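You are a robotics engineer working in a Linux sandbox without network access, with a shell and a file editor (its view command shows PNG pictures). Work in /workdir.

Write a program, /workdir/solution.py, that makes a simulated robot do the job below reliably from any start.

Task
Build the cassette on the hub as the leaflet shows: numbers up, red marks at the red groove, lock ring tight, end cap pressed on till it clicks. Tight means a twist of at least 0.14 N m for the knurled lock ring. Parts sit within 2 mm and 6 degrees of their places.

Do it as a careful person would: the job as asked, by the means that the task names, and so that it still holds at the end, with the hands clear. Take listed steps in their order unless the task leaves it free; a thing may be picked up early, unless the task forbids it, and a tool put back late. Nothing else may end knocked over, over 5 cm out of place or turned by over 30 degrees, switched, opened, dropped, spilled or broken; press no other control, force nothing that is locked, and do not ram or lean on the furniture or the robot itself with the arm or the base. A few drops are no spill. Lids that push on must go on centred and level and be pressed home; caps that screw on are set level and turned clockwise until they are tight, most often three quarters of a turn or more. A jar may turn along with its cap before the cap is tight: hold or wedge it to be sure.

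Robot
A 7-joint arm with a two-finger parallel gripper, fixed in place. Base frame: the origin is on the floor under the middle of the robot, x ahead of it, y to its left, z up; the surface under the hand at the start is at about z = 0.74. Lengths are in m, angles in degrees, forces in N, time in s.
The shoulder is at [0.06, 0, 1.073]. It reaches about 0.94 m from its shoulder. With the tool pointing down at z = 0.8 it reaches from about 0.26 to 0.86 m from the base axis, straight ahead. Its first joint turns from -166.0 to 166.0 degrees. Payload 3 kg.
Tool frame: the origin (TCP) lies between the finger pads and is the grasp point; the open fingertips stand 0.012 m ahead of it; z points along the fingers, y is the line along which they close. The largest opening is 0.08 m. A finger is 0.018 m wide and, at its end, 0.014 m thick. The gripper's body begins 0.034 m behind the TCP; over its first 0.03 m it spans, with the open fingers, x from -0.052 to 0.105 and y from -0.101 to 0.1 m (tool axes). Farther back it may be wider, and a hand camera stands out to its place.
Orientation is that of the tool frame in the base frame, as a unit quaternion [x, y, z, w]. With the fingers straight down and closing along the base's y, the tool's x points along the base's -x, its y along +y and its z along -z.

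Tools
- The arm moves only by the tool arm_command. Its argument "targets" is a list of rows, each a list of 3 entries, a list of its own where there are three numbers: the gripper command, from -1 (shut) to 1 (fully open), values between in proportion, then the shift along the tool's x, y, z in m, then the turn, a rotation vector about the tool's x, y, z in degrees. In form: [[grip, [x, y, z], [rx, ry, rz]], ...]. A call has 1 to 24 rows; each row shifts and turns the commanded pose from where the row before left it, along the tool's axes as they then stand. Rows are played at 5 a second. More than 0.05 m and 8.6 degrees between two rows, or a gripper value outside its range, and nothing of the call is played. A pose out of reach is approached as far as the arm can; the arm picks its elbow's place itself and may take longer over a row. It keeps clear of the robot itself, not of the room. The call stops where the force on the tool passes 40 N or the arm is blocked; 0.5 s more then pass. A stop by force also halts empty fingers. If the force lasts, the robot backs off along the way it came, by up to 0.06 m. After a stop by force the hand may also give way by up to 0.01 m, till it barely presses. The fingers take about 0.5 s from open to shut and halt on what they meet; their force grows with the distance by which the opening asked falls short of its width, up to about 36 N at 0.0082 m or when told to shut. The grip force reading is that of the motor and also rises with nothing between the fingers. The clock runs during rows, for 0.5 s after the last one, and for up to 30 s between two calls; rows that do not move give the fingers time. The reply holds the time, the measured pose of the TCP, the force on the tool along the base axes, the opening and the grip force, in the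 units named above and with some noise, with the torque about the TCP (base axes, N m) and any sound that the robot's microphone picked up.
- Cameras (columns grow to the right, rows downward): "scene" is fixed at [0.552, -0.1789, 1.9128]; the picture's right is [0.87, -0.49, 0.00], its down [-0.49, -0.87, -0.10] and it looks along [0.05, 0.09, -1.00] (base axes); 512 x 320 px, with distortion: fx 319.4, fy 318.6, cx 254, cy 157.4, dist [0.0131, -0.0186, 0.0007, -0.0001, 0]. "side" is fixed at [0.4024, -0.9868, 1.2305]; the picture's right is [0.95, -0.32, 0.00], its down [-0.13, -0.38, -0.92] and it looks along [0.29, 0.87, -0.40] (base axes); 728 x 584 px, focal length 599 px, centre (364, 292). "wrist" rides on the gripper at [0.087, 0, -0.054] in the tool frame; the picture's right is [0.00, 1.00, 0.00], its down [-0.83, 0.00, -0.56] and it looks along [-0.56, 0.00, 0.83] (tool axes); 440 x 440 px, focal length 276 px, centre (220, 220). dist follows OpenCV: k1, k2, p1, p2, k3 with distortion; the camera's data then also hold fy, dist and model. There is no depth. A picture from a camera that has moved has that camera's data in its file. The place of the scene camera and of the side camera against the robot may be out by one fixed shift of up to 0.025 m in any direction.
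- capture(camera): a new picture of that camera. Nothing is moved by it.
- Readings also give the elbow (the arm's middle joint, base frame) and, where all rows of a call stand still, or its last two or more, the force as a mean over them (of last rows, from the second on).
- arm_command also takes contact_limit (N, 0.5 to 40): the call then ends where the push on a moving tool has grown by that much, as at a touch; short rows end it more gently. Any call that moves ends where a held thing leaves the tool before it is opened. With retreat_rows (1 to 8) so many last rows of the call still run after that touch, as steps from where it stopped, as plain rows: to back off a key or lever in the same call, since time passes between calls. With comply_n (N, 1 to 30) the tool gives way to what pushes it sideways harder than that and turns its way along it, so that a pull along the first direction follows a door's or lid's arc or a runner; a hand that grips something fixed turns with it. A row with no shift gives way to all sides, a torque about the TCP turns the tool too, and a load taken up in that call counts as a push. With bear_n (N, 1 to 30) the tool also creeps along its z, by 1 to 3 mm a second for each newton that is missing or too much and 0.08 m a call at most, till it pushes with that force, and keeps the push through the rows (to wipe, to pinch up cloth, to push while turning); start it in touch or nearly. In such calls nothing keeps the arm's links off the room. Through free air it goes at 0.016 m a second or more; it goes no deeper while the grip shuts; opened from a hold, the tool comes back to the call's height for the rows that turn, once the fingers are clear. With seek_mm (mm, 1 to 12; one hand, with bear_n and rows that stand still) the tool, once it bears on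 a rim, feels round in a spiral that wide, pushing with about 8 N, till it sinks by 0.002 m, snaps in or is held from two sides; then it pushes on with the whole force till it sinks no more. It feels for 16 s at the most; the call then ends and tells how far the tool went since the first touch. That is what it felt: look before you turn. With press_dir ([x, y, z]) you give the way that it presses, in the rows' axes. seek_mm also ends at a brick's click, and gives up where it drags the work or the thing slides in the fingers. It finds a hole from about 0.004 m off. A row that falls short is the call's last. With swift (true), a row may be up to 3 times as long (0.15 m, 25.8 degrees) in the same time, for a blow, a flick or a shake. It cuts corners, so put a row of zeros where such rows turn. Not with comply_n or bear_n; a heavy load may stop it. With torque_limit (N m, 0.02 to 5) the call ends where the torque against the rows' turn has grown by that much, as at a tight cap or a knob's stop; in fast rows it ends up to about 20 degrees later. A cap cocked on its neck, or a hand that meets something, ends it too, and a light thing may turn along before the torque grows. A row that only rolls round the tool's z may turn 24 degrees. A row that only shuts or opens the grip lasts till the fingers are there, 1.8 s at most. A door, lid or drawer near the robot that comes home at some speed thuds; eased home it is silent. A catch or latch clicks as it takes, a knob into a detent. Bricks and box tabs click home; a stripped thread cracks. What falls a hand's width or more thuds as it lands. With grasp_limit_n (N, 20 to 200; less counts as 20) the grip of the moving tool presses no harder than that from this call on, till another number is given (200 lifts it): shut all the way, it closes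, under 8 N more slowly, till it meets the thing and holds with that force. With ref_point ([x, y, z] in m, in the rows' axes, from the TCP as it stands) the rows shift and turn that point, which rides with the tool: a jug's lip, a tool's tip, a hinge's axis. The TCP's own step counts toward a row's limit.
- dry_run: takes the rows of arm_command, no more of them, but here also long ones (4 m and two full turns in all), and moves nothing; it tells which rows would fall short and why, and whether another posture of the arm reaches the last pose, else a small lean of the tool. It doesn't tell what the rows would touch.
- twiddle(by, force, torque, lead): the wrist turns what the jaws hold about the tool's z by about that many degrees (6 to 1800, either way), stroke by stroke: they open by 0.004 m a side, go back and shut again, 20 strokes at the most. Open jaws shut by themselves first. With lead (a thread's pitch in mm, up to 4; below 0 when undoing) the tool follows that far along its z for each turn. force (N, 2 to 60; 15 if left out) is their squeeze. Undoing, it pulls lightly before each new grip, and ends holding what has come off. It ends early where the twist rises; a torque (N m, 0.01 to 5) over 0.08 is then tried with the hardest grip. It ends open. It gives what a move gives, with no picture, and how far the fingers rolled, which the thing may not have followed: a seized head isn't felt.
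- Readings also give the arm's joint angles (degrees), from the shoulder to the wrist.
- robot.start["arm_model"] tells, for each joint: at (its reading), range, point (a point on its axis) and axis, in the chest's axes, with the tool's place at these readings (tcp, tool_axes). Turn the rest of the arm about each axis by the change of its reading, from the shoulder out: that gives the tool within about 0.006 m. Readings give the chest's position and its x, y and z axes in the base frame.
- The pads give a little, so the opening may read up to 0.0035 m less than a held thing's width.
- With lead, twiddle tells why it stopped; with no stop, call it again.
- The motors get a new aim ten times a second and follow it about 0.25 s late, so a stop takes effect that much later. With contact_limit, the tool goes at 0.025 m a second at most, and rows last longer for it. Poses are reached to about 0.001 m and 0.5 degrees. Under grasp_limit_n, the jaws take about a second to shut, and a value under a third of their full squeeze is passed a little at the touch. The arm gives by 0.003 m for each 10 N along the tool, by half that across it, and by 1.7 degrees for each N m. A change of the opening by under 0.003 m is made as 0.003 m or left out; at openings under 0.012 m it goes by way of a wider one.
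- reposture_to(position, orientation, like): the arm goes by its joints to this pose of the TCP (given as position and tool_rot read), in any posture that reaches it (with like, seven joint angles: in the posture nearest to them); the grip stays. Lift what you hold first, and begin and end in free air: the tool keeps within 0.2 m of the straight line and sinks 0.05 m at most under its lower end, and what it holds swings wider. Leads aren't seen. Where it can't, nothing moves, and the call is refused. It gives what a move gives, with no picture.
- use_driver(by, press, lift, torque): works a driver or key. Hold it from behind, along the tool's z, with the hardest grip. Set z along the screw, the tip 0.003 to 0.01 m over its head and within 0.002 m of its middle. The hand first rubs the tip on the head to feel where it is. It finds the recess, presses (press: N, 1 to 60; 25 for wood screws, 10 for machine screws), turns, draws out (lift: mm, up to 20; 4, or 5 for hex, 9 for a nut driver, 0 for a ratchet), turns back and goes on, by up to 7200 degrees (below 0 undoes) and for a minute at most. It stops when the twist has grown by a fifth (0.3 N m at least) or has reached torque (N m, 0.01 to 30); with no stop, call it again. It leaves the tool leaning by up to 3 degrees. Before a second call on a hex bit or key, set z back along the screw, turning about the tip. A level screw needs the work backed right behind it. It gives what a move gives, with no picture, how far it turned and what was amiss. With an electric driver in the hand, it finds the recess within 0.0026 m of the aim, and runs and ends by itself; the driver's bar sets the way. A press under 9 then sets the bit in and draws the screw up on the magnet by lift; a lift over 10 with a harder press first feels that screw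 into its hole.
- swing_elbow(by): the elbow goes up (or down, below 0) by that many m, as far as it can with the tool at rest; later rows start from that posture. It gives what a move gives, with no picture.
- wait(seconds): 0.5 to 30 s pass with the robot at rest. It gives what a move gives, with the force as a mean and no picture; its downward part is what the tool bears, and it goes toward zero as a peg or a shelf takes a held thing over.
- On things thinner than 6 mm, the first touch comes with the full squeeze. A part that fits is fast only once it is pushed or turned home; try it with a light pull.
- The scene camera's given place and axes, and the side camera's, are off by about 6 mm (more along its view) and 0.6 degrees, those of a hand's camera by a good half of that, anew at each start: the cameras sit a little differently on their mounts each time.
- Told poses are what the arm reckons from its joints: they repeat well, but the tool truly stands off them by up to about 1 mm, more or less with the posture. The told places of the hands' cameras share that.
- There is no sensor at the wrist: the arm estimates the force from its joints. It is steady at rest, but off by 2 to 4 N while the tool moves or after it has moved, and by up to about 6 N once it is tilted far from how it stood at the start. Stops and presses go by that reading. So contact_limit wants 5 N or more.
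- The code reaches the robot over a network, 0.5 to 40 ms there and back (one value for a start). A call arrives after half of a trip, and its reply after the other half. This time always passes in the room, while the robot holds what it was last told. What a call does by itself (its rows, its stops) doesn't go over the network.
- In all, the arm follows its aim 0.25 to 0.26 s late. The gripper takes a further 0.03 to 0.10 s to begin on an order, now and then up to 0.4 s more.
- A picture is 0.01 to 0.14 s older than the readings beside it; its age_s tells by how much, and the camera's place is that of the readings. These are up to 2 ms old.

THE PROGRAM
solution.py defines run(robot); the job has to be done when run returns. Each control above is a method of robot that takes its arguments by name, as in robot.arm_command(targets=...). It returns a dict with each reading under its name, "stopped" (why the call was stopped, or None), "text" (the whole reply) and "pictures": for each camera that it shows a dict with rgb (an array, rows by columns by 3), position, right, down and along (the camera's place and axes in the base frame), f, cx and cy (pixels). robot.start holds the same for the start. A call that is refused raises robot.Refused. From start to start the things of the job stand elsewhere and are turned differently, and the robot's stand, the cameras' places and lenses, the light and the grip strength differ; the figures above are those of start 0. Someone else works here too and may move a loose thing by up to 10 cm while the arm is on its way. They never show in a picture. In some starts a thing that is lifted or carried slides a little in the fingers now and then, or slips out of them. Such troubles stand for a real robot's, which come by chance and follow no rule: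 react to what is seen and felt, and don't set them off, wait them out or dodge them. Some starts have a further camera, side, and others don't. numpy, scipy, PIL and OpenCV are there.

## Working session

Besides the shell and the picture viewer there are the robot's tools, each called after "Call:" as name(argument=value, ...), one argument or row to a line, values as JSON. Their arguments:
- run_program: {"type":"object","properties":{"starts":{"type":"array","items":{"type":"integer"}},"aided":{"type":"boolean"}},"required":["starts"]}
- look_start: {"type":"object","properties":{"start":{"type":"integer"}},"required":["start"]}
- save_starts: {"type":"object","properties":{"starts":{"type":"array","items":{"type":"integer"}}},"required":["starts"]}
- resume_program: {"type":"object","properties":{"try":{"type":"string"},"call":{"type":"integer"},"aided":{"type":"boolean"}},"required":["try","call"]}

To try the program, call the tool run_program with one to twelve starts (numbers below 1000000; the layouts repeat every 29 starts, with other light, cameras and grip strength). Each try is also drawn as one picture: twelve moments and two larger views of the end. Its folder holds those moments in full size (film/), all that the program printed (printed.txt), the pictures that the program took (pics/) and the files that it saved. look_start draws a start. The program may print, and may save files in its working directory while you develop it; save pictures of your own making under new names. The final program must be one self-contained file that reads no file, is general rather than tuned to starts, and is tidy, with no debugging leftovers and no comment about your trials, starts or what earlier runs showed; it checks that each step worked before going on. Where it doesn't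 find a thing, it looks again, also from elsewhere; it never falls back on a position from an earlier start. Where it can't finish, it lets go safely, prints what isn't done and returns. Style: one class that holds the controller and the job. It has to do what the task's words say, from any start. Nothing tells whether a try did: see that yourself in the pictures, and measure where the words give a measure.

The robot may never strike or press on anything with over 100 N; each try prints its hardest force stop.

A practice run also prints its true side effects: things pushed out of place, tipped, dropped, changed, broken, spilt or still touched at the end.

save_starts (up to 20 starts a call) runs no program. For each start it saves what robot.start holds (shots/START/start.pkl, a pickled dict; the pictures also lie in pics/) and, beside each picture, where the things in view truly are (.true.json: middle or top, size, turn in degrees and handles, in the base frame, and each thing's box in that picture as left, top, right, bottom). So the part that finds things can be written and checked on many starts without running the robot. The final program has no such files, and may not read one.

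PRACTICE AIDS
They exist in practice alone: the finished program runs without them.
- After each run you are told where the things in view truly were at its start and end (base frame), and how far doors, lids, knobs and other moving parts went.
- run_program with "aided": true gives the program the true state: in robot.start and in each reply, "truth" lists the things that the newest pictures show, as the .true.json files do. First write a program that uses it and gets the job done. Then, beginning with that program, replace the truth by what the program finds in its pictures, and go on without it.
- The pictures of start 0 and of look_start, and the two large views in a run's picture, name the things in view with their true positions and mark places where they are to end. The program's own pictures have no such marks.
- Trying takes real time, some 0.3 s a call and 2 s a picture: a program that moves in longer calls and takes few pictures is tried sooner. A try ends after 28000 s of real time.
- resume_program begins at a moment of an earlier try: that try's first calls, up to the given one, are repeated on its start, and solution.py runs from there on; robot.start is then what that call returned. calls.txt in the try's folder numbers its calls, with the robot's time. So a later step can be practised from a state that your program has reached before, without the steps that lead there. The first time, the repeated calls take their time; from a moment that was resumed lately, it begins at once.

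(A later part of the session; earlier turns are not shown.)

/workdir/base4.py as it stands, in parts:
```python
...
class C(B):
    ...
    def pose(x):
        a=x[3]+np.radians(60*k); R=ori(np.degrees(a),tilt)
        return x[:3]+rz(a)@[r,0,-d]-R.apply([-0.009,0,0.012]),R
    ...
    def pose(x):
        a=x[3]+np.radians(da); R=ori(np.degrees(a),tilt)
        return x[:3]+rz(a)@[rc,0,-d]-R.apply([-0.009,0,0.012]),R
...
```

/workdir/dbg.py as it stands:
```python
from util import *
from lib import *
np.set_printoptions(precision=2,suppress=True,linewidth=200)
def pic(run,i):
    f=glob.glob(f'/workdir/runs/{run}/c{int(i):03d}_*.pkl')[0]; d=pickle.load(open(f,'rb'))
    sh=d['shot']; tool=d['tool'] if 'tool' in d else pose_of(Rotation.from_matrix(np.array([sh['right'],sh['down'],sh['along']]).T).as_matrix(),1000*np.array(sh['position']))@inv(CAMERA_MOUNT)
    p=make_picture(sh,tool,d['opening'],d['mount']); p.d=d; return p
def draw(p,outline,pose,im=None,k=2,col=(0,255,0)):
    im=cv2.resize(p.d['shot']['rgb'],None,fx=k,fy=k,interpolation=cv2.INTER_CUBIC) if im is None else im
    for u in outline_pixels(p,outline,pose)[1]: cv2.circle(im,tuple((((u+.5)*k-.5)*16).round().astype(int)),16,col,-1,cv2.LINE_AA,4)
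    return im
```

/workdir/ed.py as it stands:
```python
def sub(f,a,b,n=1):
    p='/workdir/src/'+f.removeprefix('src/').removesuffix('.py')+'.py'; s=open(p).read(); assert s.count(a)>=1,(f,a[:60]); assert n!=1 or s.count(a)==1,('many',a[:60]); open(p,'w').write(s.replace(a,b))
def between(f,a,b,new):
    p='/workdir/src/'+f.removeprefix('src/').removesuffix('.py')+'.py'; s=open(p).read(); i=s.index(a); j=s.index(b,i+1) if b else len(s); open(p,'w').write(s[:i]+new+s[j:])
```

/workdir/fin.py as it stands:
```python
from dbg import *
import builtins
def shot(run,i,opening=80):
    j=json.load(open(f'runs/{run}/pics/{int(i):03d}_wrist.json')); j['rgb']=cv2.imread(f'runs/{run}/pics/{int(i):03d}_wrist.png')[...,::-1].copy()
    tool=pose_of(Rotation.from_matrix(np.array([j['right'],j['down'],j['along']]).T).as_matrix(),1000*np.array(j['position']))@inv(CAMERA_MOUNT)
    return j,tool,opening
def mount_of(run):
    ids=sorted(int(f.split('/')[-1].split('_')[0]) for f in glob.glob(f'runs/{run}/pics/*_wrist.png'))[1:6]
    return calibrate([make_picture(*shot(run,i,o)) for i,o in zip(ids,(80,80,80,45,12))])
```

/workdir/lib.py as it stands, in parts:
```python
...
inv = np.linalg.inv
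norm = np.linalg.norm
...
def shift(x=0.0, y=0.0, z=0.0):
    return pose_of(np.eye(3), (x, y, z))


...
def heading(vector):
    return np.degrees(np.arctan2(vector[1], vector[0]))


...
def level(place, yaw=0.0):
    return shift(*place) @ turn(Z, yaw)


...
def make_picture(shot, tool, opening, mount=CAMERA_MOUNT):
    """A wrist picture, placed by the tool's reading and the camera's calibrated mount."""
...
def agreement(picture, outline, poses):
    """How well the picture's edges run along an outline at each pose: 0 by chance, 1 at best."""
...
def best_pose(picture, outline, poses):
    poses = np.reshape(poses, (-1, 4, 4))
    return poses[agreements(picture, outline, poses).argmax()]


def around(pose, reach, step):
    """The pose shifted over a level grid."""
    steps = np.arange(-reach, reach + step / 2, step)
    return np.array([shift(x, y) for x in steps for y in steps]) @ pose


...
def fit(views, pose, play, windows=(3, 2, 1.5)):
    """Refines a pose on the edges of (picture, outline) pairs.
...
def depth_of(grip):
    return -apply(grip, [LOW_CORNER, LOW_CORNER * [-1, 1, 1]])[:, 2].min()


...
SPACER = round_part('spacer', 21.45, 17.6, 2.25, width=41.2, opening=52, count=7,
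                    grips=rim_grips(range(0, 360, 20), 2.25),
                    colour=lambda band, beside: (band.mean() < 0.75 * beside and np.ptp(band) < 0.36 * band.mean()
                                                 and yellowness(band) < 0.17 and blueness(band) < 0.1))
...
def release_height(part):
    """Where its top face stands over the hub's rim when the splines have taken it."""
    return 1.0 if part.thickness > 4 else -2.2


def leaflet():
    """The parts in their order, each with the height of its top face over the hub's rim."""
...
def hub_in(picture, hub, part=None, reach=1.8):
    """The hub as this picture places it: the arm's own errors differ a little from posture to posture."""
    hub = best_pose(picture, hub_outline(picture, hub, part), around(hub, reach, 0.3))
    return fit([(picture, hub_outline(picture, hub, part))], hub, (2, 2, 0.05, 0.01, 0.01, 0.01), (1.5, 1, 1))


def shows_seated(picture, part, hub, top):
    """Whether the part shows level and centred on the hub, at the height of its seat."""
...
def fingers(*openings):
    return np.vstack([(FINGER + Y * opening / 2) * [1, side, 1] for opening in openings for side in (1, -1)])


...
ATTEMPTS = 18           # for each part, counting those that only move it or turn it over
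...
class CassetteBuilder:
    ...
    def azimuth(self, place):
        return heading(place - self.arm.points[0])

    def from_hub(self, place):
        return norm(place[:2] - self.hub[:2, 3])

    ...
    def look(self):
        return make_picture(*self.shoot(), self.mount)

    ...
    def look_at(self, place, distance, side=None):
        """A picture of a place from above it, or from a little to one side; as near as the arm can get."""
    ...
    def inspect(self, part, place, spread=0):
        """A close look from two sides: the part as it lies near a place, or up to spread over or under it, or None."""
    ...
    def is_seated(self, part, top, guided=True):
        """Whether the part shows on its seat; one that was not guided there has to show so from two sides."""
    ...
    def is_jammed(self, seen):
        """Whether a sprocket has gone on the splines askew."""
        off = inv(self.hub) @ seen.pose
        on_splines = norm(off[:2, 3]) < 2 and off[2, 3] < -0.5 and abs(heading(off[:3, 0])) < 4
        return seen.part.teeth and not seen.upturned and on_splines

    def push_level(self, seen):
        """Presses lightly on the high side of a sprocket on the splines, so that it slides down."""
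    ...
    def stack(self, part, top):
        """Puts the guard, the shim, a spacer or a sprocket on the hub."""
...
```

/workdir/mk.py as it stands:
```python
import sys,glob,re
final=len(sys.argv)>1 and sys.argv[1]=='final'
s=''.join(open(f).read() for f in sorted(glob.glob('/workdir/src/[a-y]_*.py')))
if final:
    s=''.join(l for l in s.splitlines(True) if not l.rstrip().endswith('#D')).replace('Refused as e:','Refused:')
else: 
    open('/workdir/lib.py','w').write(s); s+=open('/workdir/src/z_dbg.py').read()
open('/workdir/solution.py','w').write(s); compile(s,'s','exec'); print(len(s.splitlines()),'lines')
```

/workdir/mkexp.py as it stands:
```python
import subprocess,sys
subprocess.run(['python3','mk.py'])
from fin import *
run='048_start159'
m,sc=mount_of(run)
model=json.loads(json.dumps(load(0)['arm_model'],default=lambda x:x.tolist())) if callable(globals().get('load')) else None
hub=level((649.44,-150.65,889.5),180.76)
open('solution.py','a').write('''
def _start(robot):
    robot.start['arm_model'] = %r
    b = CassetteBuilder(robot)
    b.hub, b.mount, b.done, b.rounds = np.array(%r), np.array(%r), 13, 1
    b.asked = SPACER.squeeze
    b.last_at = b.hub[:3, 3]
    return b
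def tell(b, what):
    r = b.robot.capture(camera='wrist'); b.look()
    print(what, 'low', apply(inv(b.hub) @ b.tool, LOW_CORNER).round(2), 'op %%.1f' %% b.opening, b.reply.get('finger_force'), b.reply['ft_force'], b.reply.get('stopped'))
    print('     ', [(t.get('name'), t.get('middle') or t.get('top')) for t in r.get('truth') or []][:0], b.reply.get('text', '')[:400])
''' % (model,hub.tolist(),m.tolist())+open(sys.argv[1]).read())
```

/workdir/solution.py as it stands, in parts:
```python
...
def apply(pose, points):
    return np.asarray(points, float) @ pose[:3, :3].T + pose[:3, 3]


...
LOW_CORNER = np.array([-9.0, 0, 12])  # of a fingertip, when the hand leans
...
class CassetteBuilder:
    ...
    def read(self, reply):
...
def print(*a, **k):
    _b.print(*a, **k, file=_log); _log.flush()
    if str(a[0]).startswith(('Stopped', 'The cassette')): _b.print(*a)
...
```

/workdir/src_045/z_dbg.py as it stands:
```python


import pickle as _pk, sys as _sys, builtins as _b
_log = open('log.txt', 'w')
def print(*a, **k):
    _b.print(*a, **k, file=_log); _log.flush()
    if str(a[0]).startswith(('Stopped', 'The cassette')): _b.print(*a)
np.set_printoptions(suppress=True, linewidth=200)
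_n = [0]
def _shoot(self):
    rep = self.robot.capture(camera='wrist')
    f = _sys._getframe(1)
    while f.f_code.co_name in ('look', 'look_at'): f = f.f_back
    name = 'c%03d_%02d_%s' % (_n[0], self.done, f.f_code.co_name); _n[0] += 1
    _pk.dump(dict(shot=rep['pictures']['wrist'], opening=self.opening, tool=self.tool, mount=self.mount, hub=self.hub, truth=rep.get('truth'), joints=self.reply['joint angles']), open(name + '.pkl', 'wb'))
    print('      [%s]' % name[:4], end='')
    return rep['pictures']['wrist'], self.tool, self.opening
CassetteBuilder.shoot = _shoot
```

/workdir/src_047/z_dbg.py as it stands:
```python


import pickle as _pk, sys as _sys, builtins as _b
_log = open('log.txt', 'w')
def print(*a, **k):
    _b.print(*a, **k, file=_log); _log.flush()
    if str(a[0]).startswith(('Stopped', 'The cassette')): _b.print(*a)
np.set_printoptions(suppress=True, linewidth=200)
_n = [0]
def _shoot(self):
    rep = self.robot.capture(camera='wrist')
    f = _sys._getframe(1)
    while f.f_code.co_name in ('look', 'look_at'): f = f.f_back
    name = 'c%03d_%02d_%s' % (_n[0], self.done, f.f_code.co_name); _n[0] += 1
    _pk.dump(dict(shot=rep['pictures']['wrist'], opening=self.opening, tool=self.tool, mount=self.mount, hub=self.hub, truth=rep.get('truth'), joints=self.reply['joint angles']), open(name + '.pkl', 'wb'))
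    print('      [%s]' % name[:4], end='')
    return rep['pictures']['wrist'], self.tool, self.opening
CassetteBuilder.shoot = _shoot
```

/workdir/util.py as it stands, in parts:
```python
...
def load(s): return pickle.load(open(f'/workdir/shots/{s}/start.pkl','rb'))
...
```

```bash
cd /workdir && cp final_048.py solution.py && ls runs/047_start136 | grep pkl | head -40 | tr '\n' ' '; cat > tprev.py <<'E'
from fin import *
import lib, sys
lib.print=lambda *a,**k:None
from multiprocessing import Pool
steps=leaflet()
def heights(p,hub,part,top):
    h=hub_in(p,hub)
    seat=h@shift(z=top)
    def sc(dz,tilt):
        q=best_pose(p,part.outline,around(seat@shift(z=dz),1.2,0.4))
        q=fit([(p,part.outline)],q,(1.5,1.5,1.5,tilt,tilt,2))
        return agreement(p,part.outline,q),(inv(seat)@q)[2,3]
    low=sc(0,0.5); high=max(sc(dz,4) for dz in np.arange(5,-top+1,2))
    return low,high
def one(run):
    out=[]
    for f in sorted(glob.glob(f'runs/{run}/c*_is_seated.pkl')):
        n,done=map(int,f.split('/')[-1][1:].split('_')[:2])
        if steps[done][0] is not SPACER: continue
        p=pic(run,n)
        if p.opening>60: continue
        part,top=steps[done-1]
        lo,hi=heights(p,p.d['hub'],part,top)
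        out.append((run,n,done,lo,hi,shows_seated(p,part,p.d['hub'],top)))
    return out
if __name__=='__main__':
    run='048_start159'; m,_=mount_of(run); hub=level((649.44,-150.65,889.5),180.76)
    p=make_picture(*shot(run,425,52),m)
    print('159',heights(p,hub,*steps[12]),shows_seated(p,steps[12][0],hub,steps[12][1]),shows_seated(p,SPACER,hub,steps[13][1]))
    runs=[r.split('/')[1] for r in sorted(glob.glob('runs/045_*')+glob.glob('runs/047_*'))]
    R=sum(Pool(2).map(one,runs),[])
    for d in sorted({r[2] for r in R}):
        a=np.array([[r[3][0],r[3][1],r[4][0],r[4][1],r[5]] for r in R if r[2]==d])
        print(d,len(a),'seat sc min %.2f med %.2f'%(a[:,0].min(),np.median(a[:,0])),'dz %.1f..%.1f'%(a[:,1].min(),a[:,1].max()),'high max %.2f'%a[:,2].max(),'high-seat max %.2f'%(a[:,2]-a[:,0]).max(),'shows',a[:,4].mean().round(2))
E
time python3 tprev.py
```

```text
c000_00_tour.pkl c001_00_tour.pkl c002_00_tour.pkl c003_00_get_bearings.pkl c004_00_get_bearings.pkl c005_00_view.pkl c006_00_view.pkl c007_00_view.pkl c008_00_view.pkl c009_00_search.pkl c010_00_inspect.pkl c011_00_inspect.pkl c012_00_search.pkl c013_00_inspect.pkl c014_00_inspect.pkl c015_00_free_spot.pkl c016_00_home_in.pkl c017_00_home_in.pkl c018_00_take.pkl c019_00_search.pkl c020_00_inspect.pkl c021_00_inspect.pkl c022_00_home_in.pkl c023_00_home_in.pkl c024_00_take.pkl c025_00_sight.pkl c026_00_sight.pkl c027_00_sight.pkl c028_00_is_seated.pkl c029_01_home_in.pkl c030_01_home_in.pkl c031_01_take.pkl c032_01_sight.pkl c033_01_sight.pkl c034_01_sight.pkl c035_01_is_seated.pkl c036_02_tour.pkl c037_02_tour.pkl c038_02_tour.pkl c039_02_home_in.pkl 159 ((np.float64(0.24657417726918546), np.float64(1.5375169003207247)), (np.float64(0.6392854452076091), np.float64(10.035936312692229))) False False
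3 24 seat sc min 0.48 med 0.61 dz -2.3..0.2 high max 0.69 high-seat max -0.00 shows 1.0
5 24 seat sc min 0.43 med 0.50 dz -1.9..0.5 high max 0.64 high-seat max -0.00 shows 1.0
7 24 seat sc min 0.47 med 0.56 dz -2.0..0.8 high max 0.72 high-seat max 0.00 shows 1.0
9 24 seat sc min 0.46 med 0.53 dz -1.6..0.9 high max 0.67 high-seat max 0.00 shows 1.0
11 24 seat sc min 0.47 med 0.57 dz -1.9..1.0 high max 0.68 high-seat max -0.00 shows 1.0
13 24 seat sc min 0.47 med 0.60 dz -1.2..0.8 high max 0.69 high-seat max 0.00 shows 1.0
15 23 seat sc min 0.29 med 0.51 dz -2.1..0.2 high max 0.63 high-seat max -0.02 shows 0.96
real	0m16.110s
user	0m25.400s
sys	0m0.670s
```

```bash
cd /workdir && cp -r src src_048 && cat ed.py && python3 - <<'E'
from ed import sub
sub('d_parts',"for depth in (13, 11, 7.2, 6.2)]","for depth in (13, 9.5, 7.2, 6.2)]")
sub('g_job','''        """Whether the part shows on its seat; one that was not guided there has to show so from two sides."""
        if self.from_hub(self.last_at) > 45:
            return False
        if guided and shows_seated(self.look(), part, self.hub, top):
            return True
        middle = self.hub[:3, 3]
        pictures = [self.look_at(middle, 140, self.azimuth(middle) + side) for side in (110, 180, 250)]
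        return sum(shows_seated(picture, part, self.hub, top) for picture in pictures) >= (1 if guided else 2)
''','''        """Whether the part shows on its seat; one that was not guided there has to show so from two sides."""
        def shows_in(picture):
            under = [self.steps[self.done - 1]] if part is SPACER else []  # a spacer's own height shows poorly
            return all(shows_seated(picture, each, self.hub, height) for each, height in [(part, top), *under])

        if self.from_hub(self.last_at) > 45:
            return False
        if guided and shows_in(self.look()):
            return True
        middle = self.hub[:3, 3]
        pictures = [self.look_at(middle, 140, self.azimuth(middle) + side) for side in (110, 180, 250)]
        return sum(map(shows_in, pictures)) >= (1 if guided else 2)
''')
sub('g_job','''    def is_jammed(self, seen):
        """Whether a sprocket has gone on the splines askew."""
        off = inv(self.hub) @ seen.pose
        on_splines = norm(off[:2, 3]) < 2 and off[2, 3] < -0.5 and abs(heading(off[:3, 0])) < 4
        return seen.part.teeth and not seen.upturned and on_splines
''','''    def jam_at(self, seen):
        """The sprocket that hangs askew on the splines, be it this part or the one under this spacer; or None."""
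        lowest = -np.inf
        if seen.part is SPACER and self.from_hub(seen.pose[:3, 3]) < 5:
            part, top = self.steps[self.done - 1]
            seen, lowest = self.inspect(part, self.hub[:3, 3] + Z * top / 2, 2 - top / 2), top + 2
        if not (seen and seen.part.teeth) or seen.upturned:
            return None
        off = inv(self.hub) @ seen.pose
        return seen if norm(off[:2, 3]) < 2 and lowest < off[2, 3] < -0.5 and abs(heading(off[:3, 0])) < 4 else None
''')
sub('g_job','''            if self.is_jammed(seen) and attempt % 3:
                self.push_level(seen)
''','''            if jammed := attempt % 3 and self.jam_at(seen):
                self.push_level(jammed)
''')
E
cat > exp1.txt <<'E'
def run(robot):
    global range
    b = _start(robot)
    b.asked = 52
    part, top = b.steps[13]
    print('seated', b.is_seated(part, top))
    import builtins
    range = lambda *a: builtins.range(1, 4) if a == (ATTEMPTS,) else builtins.range(*a)
    try: b.stack(part, top)
    except RuntimeError as e: print('Stopped', e)
    b.look_at(b.hub[:3, 3], 140, 100)
E
python3 mkexp.py exp1.txt
```

```text
def sub(f,a,b,n=1):
    p='/workdir/src/'+f.removeprefix('src/').removesuffix('.py')+'.py'; s=open(p).read(); assert s.count(a)>=1,(f,a[:60]); assert n!=1 or s.count(a)==1,('many',a[:60]); open(p,'w').write(s.replace(a,b))
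def between(f,a,b,new):
    p='/workdir/src/'+f.removeprefix('src/').removesuffix('.py')+'.py'; s=open(p).read(); i=s.index(a); j=s.index(b,i+1) if b else len(s); open(p,'w').write(s[:i]+new+s[j:])
1659 lines
```

Call:
resume_program(
  try="048_start159",
  call=383,
)

```text
start 159: the program ran to its end; ended at 687 s after 78 calls; force stops 1, the hardest at 40 N; side effects: none; picture: runs/052_start159/film.png
truly, at the start (base frame, m): spoke guard middle [0.757, 0.201, 0.765], turned -102.0 degrees; gold shim middle [0.642, 0.143, 0.765], turned -102.0 degrees; thirty-two tooth sprocket middle [0.721, -0.376, 0.765], turned -115.0 degrees; black spacer middle [0.481, 0.034, 0.765], turned -102.0 degrees; twenty-nine tooth sprocket middle [0.732, 0.037, 0.765], turned -52.0 degrees; black spacer middle [0.497, 0.108, 0.765], turned -102.0 degrees; twenty-six tooth sprocket middle [0.763, -0.526, 0.765], turned -60.0 degrees; black spacer middle [0.488, -0.352, 0.765], turned -80.0 degrees; twenty-three tooth sprocket middle [0.587, 0.053, 0.765], turned -127.0 degrees; black spacer middle [0.501, -0.426, 0.765], turned -80.0 degrees; twenty tooth sprocket middle [0.639, -0.573, 0.765], turned -20.0 degrees; black spacer middle [0.514, -0.5, 0.765], turned -80.0 degrees; eighteen tooth sprocket middle [0.622, 0.261, 0.765], turned -72.0 degrees; black spacer middle [0.528, -0.573, 0.765], turned -80.0 degrees; sixteen tooth sprocket middle [0.579, -0.354, 0.765], turned -135.0 degrees; black spacer middle [0.527, 0.25, 0.765], turned -102.0 degrees
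truly, at the end (base frame, m): spoke guard middle [0.65, -0.15, 0.85], turned -120.0 degrees; thirty-two tooth sprocket middle [0.65, -0.15, 0.855], turned -90.0 degrees; black spacer middle [0.481, 0.034, 0.765], turned -102.0 degrees; twenty-nine tooth sprocket middle [0.65, -0.15, 0.859], turned -90.0 degrees; black spacer middle [0.649, -0.15, 0.87], turned -170.0 degrees; twenty-six tooth sprocket middle [0.65, -0.15, 0.863], turned -90.0 degrees; black spacer middle [0.651, -0.15, 0.865], turned -27.0 degrees; twenty-three tooth sprocket middle [0.65, -0.15, 0.868], turned -91.0 degrees; black spacer middle [0.65, -0.15, 0.857], turned -30.0 degrees; twenty tooth sprocket middle [0.65, -0.15, 0.878], turned -91.0 degrees; black spacer middle [0.65, -0.151, 0.882], turned -26.0 degrees; eighteen tooth sprocket middle [0.65, -0.15, 0.885], turned -90.0 degrees; black spacer middle [0.65, -0.151, 0.887], turned -60.0 degrees; sixteen tooth sprocket middle [0.579, -0.355, 0.765], turned -135.0 degrees; black spacer middle [0.649, -0.15, 0.861], turned 169.0 degrees; fourteen tooth sprocket middle [0.559, 0.166, 0.765], turned -87.0 degrees
Stopped the spacer did not go on
```

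```bash
cd /workdir; cut -c1-200 runs/052_start159/log.txt
```

```text
      [c000]      [c001]      [c002]      [c003]    seat [-0.3  0.5 -0.3] [-0.  -0.1  0. ] sc 0.52 True
    seat [0.3 0.1 6.2] [-0.2 -0.5 -0.6] sc 0.37 True
    seat [-1.3  0.6 -0.6] [ 0.  -0.1 -0. ] sc 0.47 True
    seat [-0.2 -0.1  4.7] [ 0.1 -0.2  0. ] sc 0.30 True
    seat [-0.6 -1.6  0.2] [-0. -0. -0.] sc 0.44 True
seated False
      [c004]      [c005]    INSPECT [ 649. -151.  888.] -> [ 649.4 -150.6  888.2] lean 0 sc 0.57 True
      [c006]      [c007]    INSPECT [ 649. -151.  883.] -> [ 649.9 -150.   885.8] lean 6 sc 0.68 True
    mark [0.06, 0.05] UPTURNED
  grip spacer cost 3.05 depth 2.9 room 26 4.2 yaw -0 pitch 2
      [c008]    not at hover
      [c009]      [c010]    INSPECT [ 649. -151.  888.] -> [ 649.4 -150.6  888.2] lean 0 sc 0.57 True
      [c011]      [c012]    INSPECT [ 649. -151.  883.] -> [ 649.6 -150.1  885.9] lean 6 sc 0.67 True
    mark [0.06, 0.05] UPTURNED
  grip spacer cost 3.45 depth 2.9 room 26 4.2 yaw 40 pitch 2
      [c013]    not at hover
      [c014]      [c015]    INSPECT [ 649. -151.  888.] -> [ 650.3 -150.9  885. ] lean 26 sc 0.58 True
  grip spacer cost 2.11 depth 9.5 room 17 3.4 yaw -77 pitch 43
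      [c016]      [c017]    hover [ 649.9 -148.7  886.1] d [-0.5  2.2  1.2] [-0.2 -0.1  0.6] lean 26.0 sc 0.57 0.54
Stopped the spacer did not go on
      [c018]
```

```bash
cd /workdir && python3 - <<'E'
from ed import between
between('g_job','    def jam_at(self, seen):','    def push_level(self','''    def jam_at(self, seen):
        """The sprocket that hangs askew on the splines, be it this part or the one under this spacer; or None."""
        off = inv(self.hub) @ seen.pose
        if seen.part is SPACER and norm(off[:2, 3]) < 5:
            part, top = self.steps[self.done - 1]
            under = self.inspect(part, self.hub[:3, 3] + Z * top / 2, 2 - top / 2)
            return under if under and under.pose[2, 3] > self.hub[2, 3] + top + 2 else None
        on_splines = norm(off[:2, 3]) < 2 and off[2, 3] < -0.5 and abs(heading(off[:3, 0])) < 4
        return seen if seen.part.teeth and not seen.upturned and on_splines else None

''')
E
sed -i 's/builtins.range(1, 4)/builtins.range(1, 6)/' exp1.txt; python3 mkexp.py exp1.txt
```

```text
1658 lines
```

Call:
resume_program(
  try="048_start159",
  call=383,
)

```text
start 159: the program ran to its end; ended at 749 s after 154 calls; force stops 1, the hardest at 40 N; side effects: none; picture: runs/053_start159/film.png
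truly, at the start (base frame, m): spoke guard middle [0.757, 0.201, 0.765], turned -102.0 degrees; gold shim middle [0.642, 0.143, 0.765], turned -102.0 degrees; thirty-two tooth sprocket middle [0.721, -0.376, 0.765], turned -115.0 degrees; black spacer middle [0.481, 0.034, 0.765], turned -102.0 degrees; twenty-nine tooth sprocket middle [0.732, 0.037, 0.765], turned -52.0 degrees; black spacer middle [0.497, 0.108, 0.765], turned -102.0 degrees; twenty-six tooth sprocket middle [0.763, -0.526, 0.765], turned -60.0 degrees; black spacer middle [0.488, -0.352, 0.765], turned -80.0 degrees; twenty-three tooth sprocket middle [0.587, 0.053, 0.765], turned -127.0 degrees; black spacer middle [0.501, -0.426, 0.765], turned -80.0 degrees; twenty tooth sprocket middle [0.639, -0.573, 0.765], turned -20.0 degrees; black spacer middle [0.514, -0.5, 0.765], turned -80.0 degrees; eighteen tooth sprocket middle [0.622, 0.261, 0.765], turned -72.0 degrees; black spacer middle [0.528, -0.573, 0.765], turned -80.0 degrees; sixteen tooth sprocket middle [0.579, -0.354, 0.765], turned -135.0 degrees; black spacer middle [0.527, 0.25, 0.765], turned -102.0 degrees
truly, at the end (base frame, m): spoke guard middle [0.65, -0.15, 0.85], turned -120.0 degrees; thirty-two tooth sprocket middle [0.65, -0.15, 0.855], turned -90.0 degrees; black spacer middle [0.481, 0.034, 0.765], turned -102.0 degrees; twenty-nine tooth sprocket middle [0.65, -0.15, 0.859], turned -90.0 degrees; black spacer middle [0.65, -0.15, 0.87], turned -169.0 degrees; twenty-six tooth sprocket middle [0.65, -0.15, 0.863], turned -90.0 degrees; black spacer middle [0.65, -0.15, 0.865], turned -26.0 degrees; twenty-three tooth sprocket middle [0.65, -0.15, 0.868], turned -90.0 degrees; twenty tooth sprocket middle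 [0.65, -0.15, 0.883], turned -90.0 degrees; black spacer middle [0.648, -0.15, 0.886], turned -16.0 degrees; eighteen tooth sprocket middle [0.649, -0.149, 0.892], turned -91.0 degrees; black spacer middle [0.642, -0.148, 0.892], turned -77.0 degrees; sixteen tooth sprocket middle [0.579, -0.355, 0.765], turned -135.0 degrees; black spacer middle [0.649, -0.15, 0.861], turned 169.0 degrees; fourteen tooth sprocket middle [0.559, 0.166, 0.765], turned -87.0 degrees; twelve tooth sprocket middle [0.604, -0.467, 0.766], turned -100.0 degrees
Stopped the spacer did not go on
```

```bash
cd /workdir; cut -c1-200 runs/053_start159/log.txt
```

```text
      [c000]      [c001]      [c002]      [c003]    seat [-0.1  0.5 -0.1] [-0. -0.  0.] sc 0.52 True
    seat [0.4 0.2 5.9] [-0.2 -0.2 -1.7] sc 0.37 True
    seat [-0.2  1.3 -0.1] [ 0. -0. -0.] sc 0.50 True
    seat [-0.4 -0.1  4.4] [ 0.1 -0.3  0. ] sc 0.31 True
    seat [ 0.4 -0.4  0. ] [-0.  0.  0.] sc 0.45 True
    seat [-0.  -0.5  6.3] [ 0.  -0.1 -0.2] sc 0.47 True
seated False
      [c004]      [c005]    INSPECT [ 649. -151.  888.] -> [ 652.3 -150.   881.3] lean 40 sc 0.60 True
      [c006]      [c007]    INSPECT [ 649. -151.  883.] -> [ 649.7 -150.1  885.6] lean 6 sc 0.67 True
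    mark [0.07, 0.05] UPTURNED
    PUSH [ 649.7 -150.1  885.6] 5.890434280553289
    STOP stopped in row 7: the force on the tool changed by as much as was asked; th [ 673.9 -158.4  908.2] [-4.5, 1.4, 7.6]
      [c008]      [c009]      [c010]    seat [-0.3  0.6 -0.1] [-0. -0.  0.] sc 0.51 True
    seat [0.1 0.3 4.9] [-0.1 -0.1 -1. ] sc 0.31 True
    seat [-0.6  1.1  0.1] [-0.  0. -0.] sc 0.43 True
    seat [-1.   0.1  2.4] [ 0.1 -0.1  0.6] sc 0.20 True
    seat [-0.6 -1.7  0.3] [-0. -0. -0.] sc 0.53 True
      [c011]      [c012]    INSPECT [ 649. -151.  888.] -> [ 650.7 -150.6  885.4] lean 27 sc 0.66 True
      [c013]      [c014]    INSPECT [ 649. -151.  883.] -> [ 649.7 -149.9  887. ] lean 8 sc 0.68 True
    mark [0.06, 0.05] UPTURNED
    PUSH [ 649.7 -149.9  887. ] 7.6861644603878405
    STOP stopped in row 7: the force on the tool changed by as much as was asked; th [ 673.8 -159.   909.9] [-4.3, 1.8, 9.3]
      [c015]      [c016]      [c017]    seat [-0.3  0.6  0. ] [ 0.  0. -0.] sc 0.54 True
    seat [-0.7  0.1  0.6] [-0.1  0.1 -0.3] sc 0.17 True
    seat [-1.4  0.3 -0. ] [ 0. -0. -0.] sc 0.53 True
    seat [-1.8  0.1 -2. ] [-0.2 -0.3  0.5] sc 0.16 True
    seat [-0.8 -2.2  0.5] [-0. -0. -0.] sc 0.64 True
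      [c018]      [c019]    INSPECT [ 649. -151.  888.] -> [ 649.8 -150.5  887.2] lean 19 sc 0.65 True
  grip spacer cost 1.63 depth 9.5 room 20 3.8 yaw -70 pitch 30
      [c020]      [c021]    hover [ 650.8 -150.9  887.8] d [ 1.  -0.4  0.6] [-0.1 -0.4 -0.2] lean 16.6 sc 0.55 0.65
    STOP stopped in row 5: the force on the tool changed by as much as was asked; th [ 651.6 -152.8  908.7] [-2.6, 0.4, 4.1]
    down [ 0.3  0.2 14.8] F [-2.6, 0.4, 4.1]
    STOP stopped in row 4: the force on the tool changed by as much as was asked; th [ 651.2 -152.7  910.1] [-5.0, -0.5, 6.5]
    down [-0.2  0.3 16.1] F [-5.0, -0.5, 6.5]
    op 34.5 0.2
    take failed op 34.5
      [c022]      [c023]    INSPECT [ 649. -151.  888.] -> [ 643.5 -145.5  893.8] lean 19 sc 0.85 True
  grip spacer cost 1.90 depth 7.2 room 25 3.0 yaw -12 pitch 30
      [c024]      [c025]    hover [ 643.4 -145.4  894.1] d [-0.1  0.1  0.3] [-0.3  0.2 -0.3] lean 17.1 sc 0.77 0.77
    STOP stopped in row 6: the force on the tool changed by as much as was asked; th [ 645.4 -144.5  910.6] [-2.8, 3.9, 4.1]
    down [-0.3  0.3  8. ] F [-2.8, 3.9, 4.1]
    STOP stopped in row 5: the force on the tool changed by as much as was asked; th [ 645.4 -144.8  911.8] [-1.9, 3.9, 3.0]
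    down [-0.3  0.   9.1] F [-1.9, 3.9, 3.0]
    op 34.5 1.9
    take failed op 34.5
      [c026]      [c027]    INSPECT [ 649. -151.  888.] -> [ 641.4 -147.2  893.3] lean 18 sc 0.75 True
  grip spacer cost 2.13 depth 9.5 room 22 2.8 yaw -32 pitch 43
      [c028]      [c029]    hover [ 641.3 -147.1  894.2] d [-0.1  0.1  0.9] [ 0.1 -0.2 -0.2] lean 19.1 sc 0.78 0.77
    STOP stopped in row 7: the force on the tool changed by as much as was asked; th [ 644.4 -148.9  911.8] [-3.3, 0.3, 4.6]
    down [-0.3  0.4 10.5] F [-3.3, 0.3, 4.6]
    STOP stopped in row 5: the force on the tool changed by as much as was asked; th [ 645.2 -149.8  913. ] [-0.8, -0.1, 2.6]
    down [ 0.8  0.  11.7] F [-0.8, -0.1, 2.6]
    op 34.5 2.1
    take failed op 34.5
Stopped the spacer did not go on
      [c030]
```

```bash
cd /workdir && cp final_048.py solution.py && python3 - <<'E'
from ed import sub, between
between('g_job','    def jam_at(self, seen):','    def push_level(self','''    def is_jammed(self, seen):
        """Whether a sprocket has gone on the splines askew."""
        off = inv(self.hub) @ seen.pose
        on_splines = norm(off[:2, 3]) < 2 and off[2, 3] < -0.5 and abs(heading(off[:3, 0])) < 4
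        return seen.part.teeth and not seen.upturned and on_splines

''')
sub('g_job','''            if jammed := attempt % 3 and self.jam_at(seen):
                self.push_level(jammed)
''','''            if self.is_jammed(seen) and attempt % 3:
                self.push_level(seen)
''')
E
diff -r src src_048; cat > tcontact.py <<'E'
import re,glob
from dbg import *
steps=leaflet(); R={}
for run in sorted(glob.glob('runs/045_*')+glob.glob('runs/047_*')):
    log=open(run+'/log.txt').read().split('\n* ')[1:]
    for k,blk in enumerate(log[:18]):
        s=re.findall(r'\[c(\d+)\]    held[^\n]*\n    sight \[(.*?)\] \[(.*?)\].*? e \[(.*?)\] F \[(.*?)\]',blk)
        if not s: continue
        n=int(s[-1][0]); z=float(s[-1][1].split()[2]); e=float(s[-1][3].split()[2]); F=float(s[-1][4].split(',')[2])
        F0=float(s[-2][4].split(',')[2]) if len(s)>1 else 0
        d=pickle.load(open(glob.glob(f'{run}/c{n:03d}_*.pkl')[0],'rb'))
        low=apply(d['tool'],[LOW_CORNER,LOW_CORNER*[-1,1,1]])[:,2].min()-d['hub'][2,3]
        tops=[t for p,t in steps[:k] if p.teeth]
        R.setdefault(k,[]).append((z,e,F,low-max(tops,default=-99),low))
for k,v in R.items():
    v=np.array(v); q=lambda c:'%5.1f %5.1f %5.1f'%tuple(np.percentile(v[:,c],[0,50,100]))
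    print('%2d %-13s n%d  z'%(k,steps[k][0].name,len(v)),q(0),' e',q(1),' F',q(2),' gap',q(3))
E
python3 tcontact.py
```

```text
diff -r src/d_parts.py src_048/d_parts.py
29c29
<     kinds = [(drawback, pitch, depth) for drawback, pitch in ((0, 30), (0.3, 43)) for depth in (13, 9.5, 7.2, 6.2)]
---
>     kinds = [(drawback, pitch, depth) for drawback, pitch in ((0, 30), (0.3, 43)) for depth in (13, 11, 7.2, 6.2)]
diff -r src/g_job.py src_048/g_job.py
718,721d717
<         def shows_in(picture):
<             under = [self.steps[self.done - 1]] if part is SPACER else []  # a spacer's own height shows poorly
<             return all(shows_seated(picture, each, self.hub, height) for each, height in [(part, top), *under])
< 
724c720
<         if guided and shows_in(self.look()):
---
>         if guided and shows_seated(self.look(), part, self.hub, top):
728c724
<         return sum(map(shows_in, pictures)) >= (1 if guided else 2)
---
>         return sum(shows_seated(picture, part, self.hub, top) for picture in pictures) >= (1 if guided else 2)
 0 spoke guard   n24  z -33.4 -32.8 -32.3  e  -0.4   0.1   0.7  F  -1.9   0.2   2.5  gap  59.4  60.4  62.6
 1 gold shim     n24  z  -2.6  -1.7  -1.1  e  -0.6   0.2   0.6  F  -1.6   0.7   2.4  gap  83.4  84.0  85.5
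 2 32T sprocket  n24  z  -2.5  -1.8  -1.4  e  -0.4   0.3   0.8  F  -3.6  -0.6   1.2  gap  88.2  89.5  90.8
 3 spacer        n24  z -14.1  -2.0  -1.4  e  -0.4   0.2   1.0  F  -1.9   0.3   2.6  gap  17.7  18.6  20.3
 4 29T sprocket  n24  z  -2.6  -1.9  -1.2  e  -0.4   0.2   0.9  F  -2.2  -0.4   1.8  gap  24.2  25.2  31.6
 5 spacer        n24  z  -3.0  -2.0  -1.0  e  -0.7   0.1   0.9  F  -2.0   0.2   2.4  gap  13.1  14.9  16.1
 6 26T sprocket  n24  z  -2.6  -1.9  -1.1  e  -0.4   0.2   1.0  F  -1.3   0.3   1.3  gap  21.9  22.8  26.2
 7 spacer        n24  z -11.9  -1.9  -1.1  e  -0.7   0.2   0.7  F  -1.4   1.1   3.0  gap   8.9  10.6  16.7
 8 23T sprocket  n24  z  -2.9  -1.9  -1.1  e  -0.3   0.2   0.6  F  -2.3   0.2   1.7  gap  19.7  20.8  22.0
 9 spacer        n24  z  -9.7  -2.0  -1.0  e  -0.6   0.2   0.9  F  -2.3   0.6   3.1  gap   4.5   7.0   8.1
10 20T sprocket  n24  z  -5.0  -2.3  -1.2  e  -0.3   0.3   0.8  F  -2.3   0.0   2.9  gap  18.2  19.2  20.0
11 spacer        n24  z  -9.0  -2.0  -1.0  e  -0.4   0.2   0.8  F  -1.8   0.7   2.3  gap   1.6   2.8   3.9
12 18T sprocket  n24  z  -2.8  -2.0  -1.3  e  -0.6   0.2   0.8  F  -1.7   0.5   3.0  gap   1.8   2.8   9.3
13 spacer        n24  z  -2.5  -1.4  -0.8  e  -0.2   0.6   1.1  F  -0.9   2.0   4.8  gap   0.2   0.9   2.0
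14 16T sprocket  n24  z  -1.8  -1.4  -0.2  e   0.2   0.6   2.0  F  -1.3   1.2   6.4  gap   0.6   1.3   2.5
15 spacer        n23  z  -2.7  -1.3  -0.8  e  -0.6   0.8   1.8  F  -1.2   2.2   7.5  gap  -0.1   1.1   5.0
16 14T sprocket  n23  z  -2.1  -1.1  -0.5  e   0.3   1.2   1.8  F  -1.1   3.3   6.2  gap   0.2   1.1   1.6
17 12T sprocket  n23  z   1.0   1.9   9.8  e   0.1   0.9   1.3  F  -1.0   2.2   4.8  gap   0.3   1.1   9.1
```

```bash
cd /workdir && python3 - <<'E'
from ed import sub
sub('d_parts',"for depth in (13, 9.5, 7.2, 6.2)]","for depth in (13, 9.5, 6.2)]")
sub('g_job',"""                print('    LOST', self.load.part.name, self.last_at.round())  #D
""","""                print('    LOST', self.load.part.name, self.last_at.round())  #D
                print(f'The {self.load.part.name} slipped out of the fingers.')
""")
E
python3 - <<'E'
import subprocess; subprocess.run(['python3','mk.py'])
from dbg import *
steps=leaflet()
for k,(p,t) in enumerate(steps[:18]):
    tops=[t for q,t in steps[:k] if q.teeth]
    h=release_height(p)-max(tops,default=-np.inf)
    d=sorted({round(depth_of(g),1) for _,g in p.grips if depth_of(g)<h},reverse=True)
    print(k,p.name,'headroom %.2f'%h,d)
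E
cat smoke.py | head -30; time python3 smoke.py 036_start104 2>&1 | tail -5
```

```text
1655 lines
0 spoke guard headroom inf [np.float64(6.0), np.float64(2.5)]
1 gold shim headroom inf [np.float64(13.0), np.float64(9.5), np.float64(6.2), np.float64(2.5)]
2 32T sprocket headroom inf [np.float64(8.0), np.float64(2.5)]
3 spacer headroom 31.80 [np.float64(13.0), np.float64(9.5), np.float64(6.2), np.float64(3.0), np.float64(2.9)]
4 29T sprocket headroom 31.80 [np.float64(7.0), np.float64(2.5)]
5 spacer headroom 27.75 [np.float64(13.0), np.float64(9.5), np.float64(6.2), np.float64(3.0), np.float64(2.9)]
6 26T sprocket headroom 27.75 [np.float64(5.5), np.float64(2.5)]
7 spacer headroom 23.70 [np.float64(13.0), np.float64(9.5), np.float64(6.2), np.float64(3.0), np.float64(2.9)]
8 23T sprocket headroom 23.70 [np.float64(3.5), np.float64(2.5)]
9 spacer headroom 19.65 [np.float64(13.0), np.float64(9.5), np.float64(6.2), np.float64(3.0), np.float64(2.9)]
10 20T sprocket headroom 19.65 [np.float64(2.0)]
11 spacer headroom 15.60 [np.float64(13.0), np.float64(9.5), np.float64(6.2), np.float64(3.0), np.float64(2.9)]
12 18T sprocket headroom 15.60 [np.float64(13.0), np.float64(9.5), np.float64(6.2), np.float64(2.5)]
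13 spacer headroom 11.55 [np.float64(9.5), np.float64(6.2), np.float64(3.0), np.float64(2.9)]
14 16T sprocket headroom 11.55 [np.float64(9.5), np.float64(6.2), np.float64(2.5)]
15 spacer headroom 7.50 [np.float64(6.2), np.float64(3.0), np.float64(2.9)]
16 14T sprocket headroom 7.50 [np.float64(6.2), np.float64(2.5)]
17 12T sprocket headroom 6.65 [np.float64(6.2), np.float64(3.7)]
import sys,time,traceback
from dbg import *
import lib
run=sys.argv[1]; start=int(run.split('start')[1])
class Refused(Exception): pass
class Fake:
    Refused=Refused
    def __init__(s):
        s.start=load(start%29); s.tool=pose_of(Rotation.from_quat(s.start['tool_rot']).as_matrix(),1000*np.array(s.start['position'])); s.op=80; s.width=0; s.calls=0; s.rows=0; s.maxz=0; s.j=s.start['joint angles']
    def rep(s,stopped=None):
        return {'position':(s.tool[:3,3]/1000).tolist(),'tool_rot':Rotation.from_matrix(s.tool[:3,:3]).as_quat().tolist(),'opening':s.op/1000,'stopped':stopped,'ft_force':[0,0,0],'finger_force':0,'joint angles':s.j,'clock':s.rows*0.2}
    def arm_command(s,targets,**k):
        assert 1<=len(targets)<=24; s.calls+=1
        for g,w,r in targets:
            assert norm(w)<=0.05 and norm(r)<=8.6,(w,r); s.rows+=1
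            s.tool=s.tool@shift(*1000*np.array(w))@turn(r); a=(g+1)*40
            s.op=max(a,s.width)
        return s.rep()
    def reposture_to(s,position,orientation,like):
        s.tool=pose_of(Rotation.from_quat(orientation).as_matrix(),1000*np.array(position)); s.j=like; s.rows+=8; return s.rep()
    def capture(s,camera): return {'pictures':{'wrist':P0.d['shot']}}
    def twiddle(s,**k): s.op=50; return s.rep('torque asked')
P0=pic(run,1)
R=Fake(); b=CassetteBuilder(R); d=pic(run,12).d; b.hub=d['hub']; b.mount=d['mount']
ps=[pic(run,k) for k in range(3)]; ps=[make_picture(p.d['shot'],p.tool,p.opening,b.mount) for p in ps]
b.table_hue=np.median([hue_of(p.tones[:300]) for p in ps],(0,1,2)); b.take_stock(ps)
def home_in(seen,grip):
    b.travel(seen.pose@grip); b.move(shift(z=15)@seen.pose@grip); R.width=seen.part.width; return seen.pose
b.home_in=home_in; b.in_hand=lambda p: bool(b.load); lib.hub_in=lambda p,h,*a,**k:h; b.is_seated=lambda *a,**k: True
b.search=lambda part,place: Record(part=part,pose=level(np.r_[place[:2],part.lies_at]),score=1,picture=ps[1],upturned=False)
   carry rows 16 turn 100 dist 220 t 0.7 max strain 0.1 j7 [58, 38, 18, 0, -19, -38]
    axis [0. 0.]
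    cap [-0.  -0.   9.2] 9.2 [0, 0, 0] False
The cassette is built: lock ring tight, end cap clicked on.
286 1798
real	1m13.529s
user	1m12.493s
sys	0m1.193s
```

```bash
cd /workdir && python3 mk.py final && diff final_048.py solution.py; awk 'length>120' solution.py | wc -l; cp solution.py final_054.py; md5sum solution.py
```

```text
1590 lines
360c360
<     kinds = [(drawback, pitch, depth) for drawback, pitch in ((0, 30), (0.3, 43)) for depth in (13, 11, 7.2, 6.2)]
---
>     kinds = [(drawback, pitch, depth) for drawback, pitch in ((0, 30), (0.3, 43)) for depth in (13, 9.5, 6.2)]
820a821
>                 print(f'The {self.load.part.name} slipped out of the fingers.')
1443a1445,1448
>         def shows_in(picture):
>             under = [self.steps[self.done - 1]] if part is SPACER else []  # a spacer's own height shows poorly
>             return all(shows_seated(picture, each, self.hub, height) for each, height in [(part, top), *under])
> 
1446c1451
<         if guided and shows_seated(self.look(), part, self.hub, top):
---
>         if guided and shows_in(self.look()):
1450c1455
<         return sum(shows_seated(picture, part, self.hub, top) for picture in pictures) >= (1 if guided else 2)
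---
>         return sum(map(shows_in, pictures)) >= (1 if guided else 2)
0
b5800a54bf60b74137f29d784ddc07de  solution.py
```

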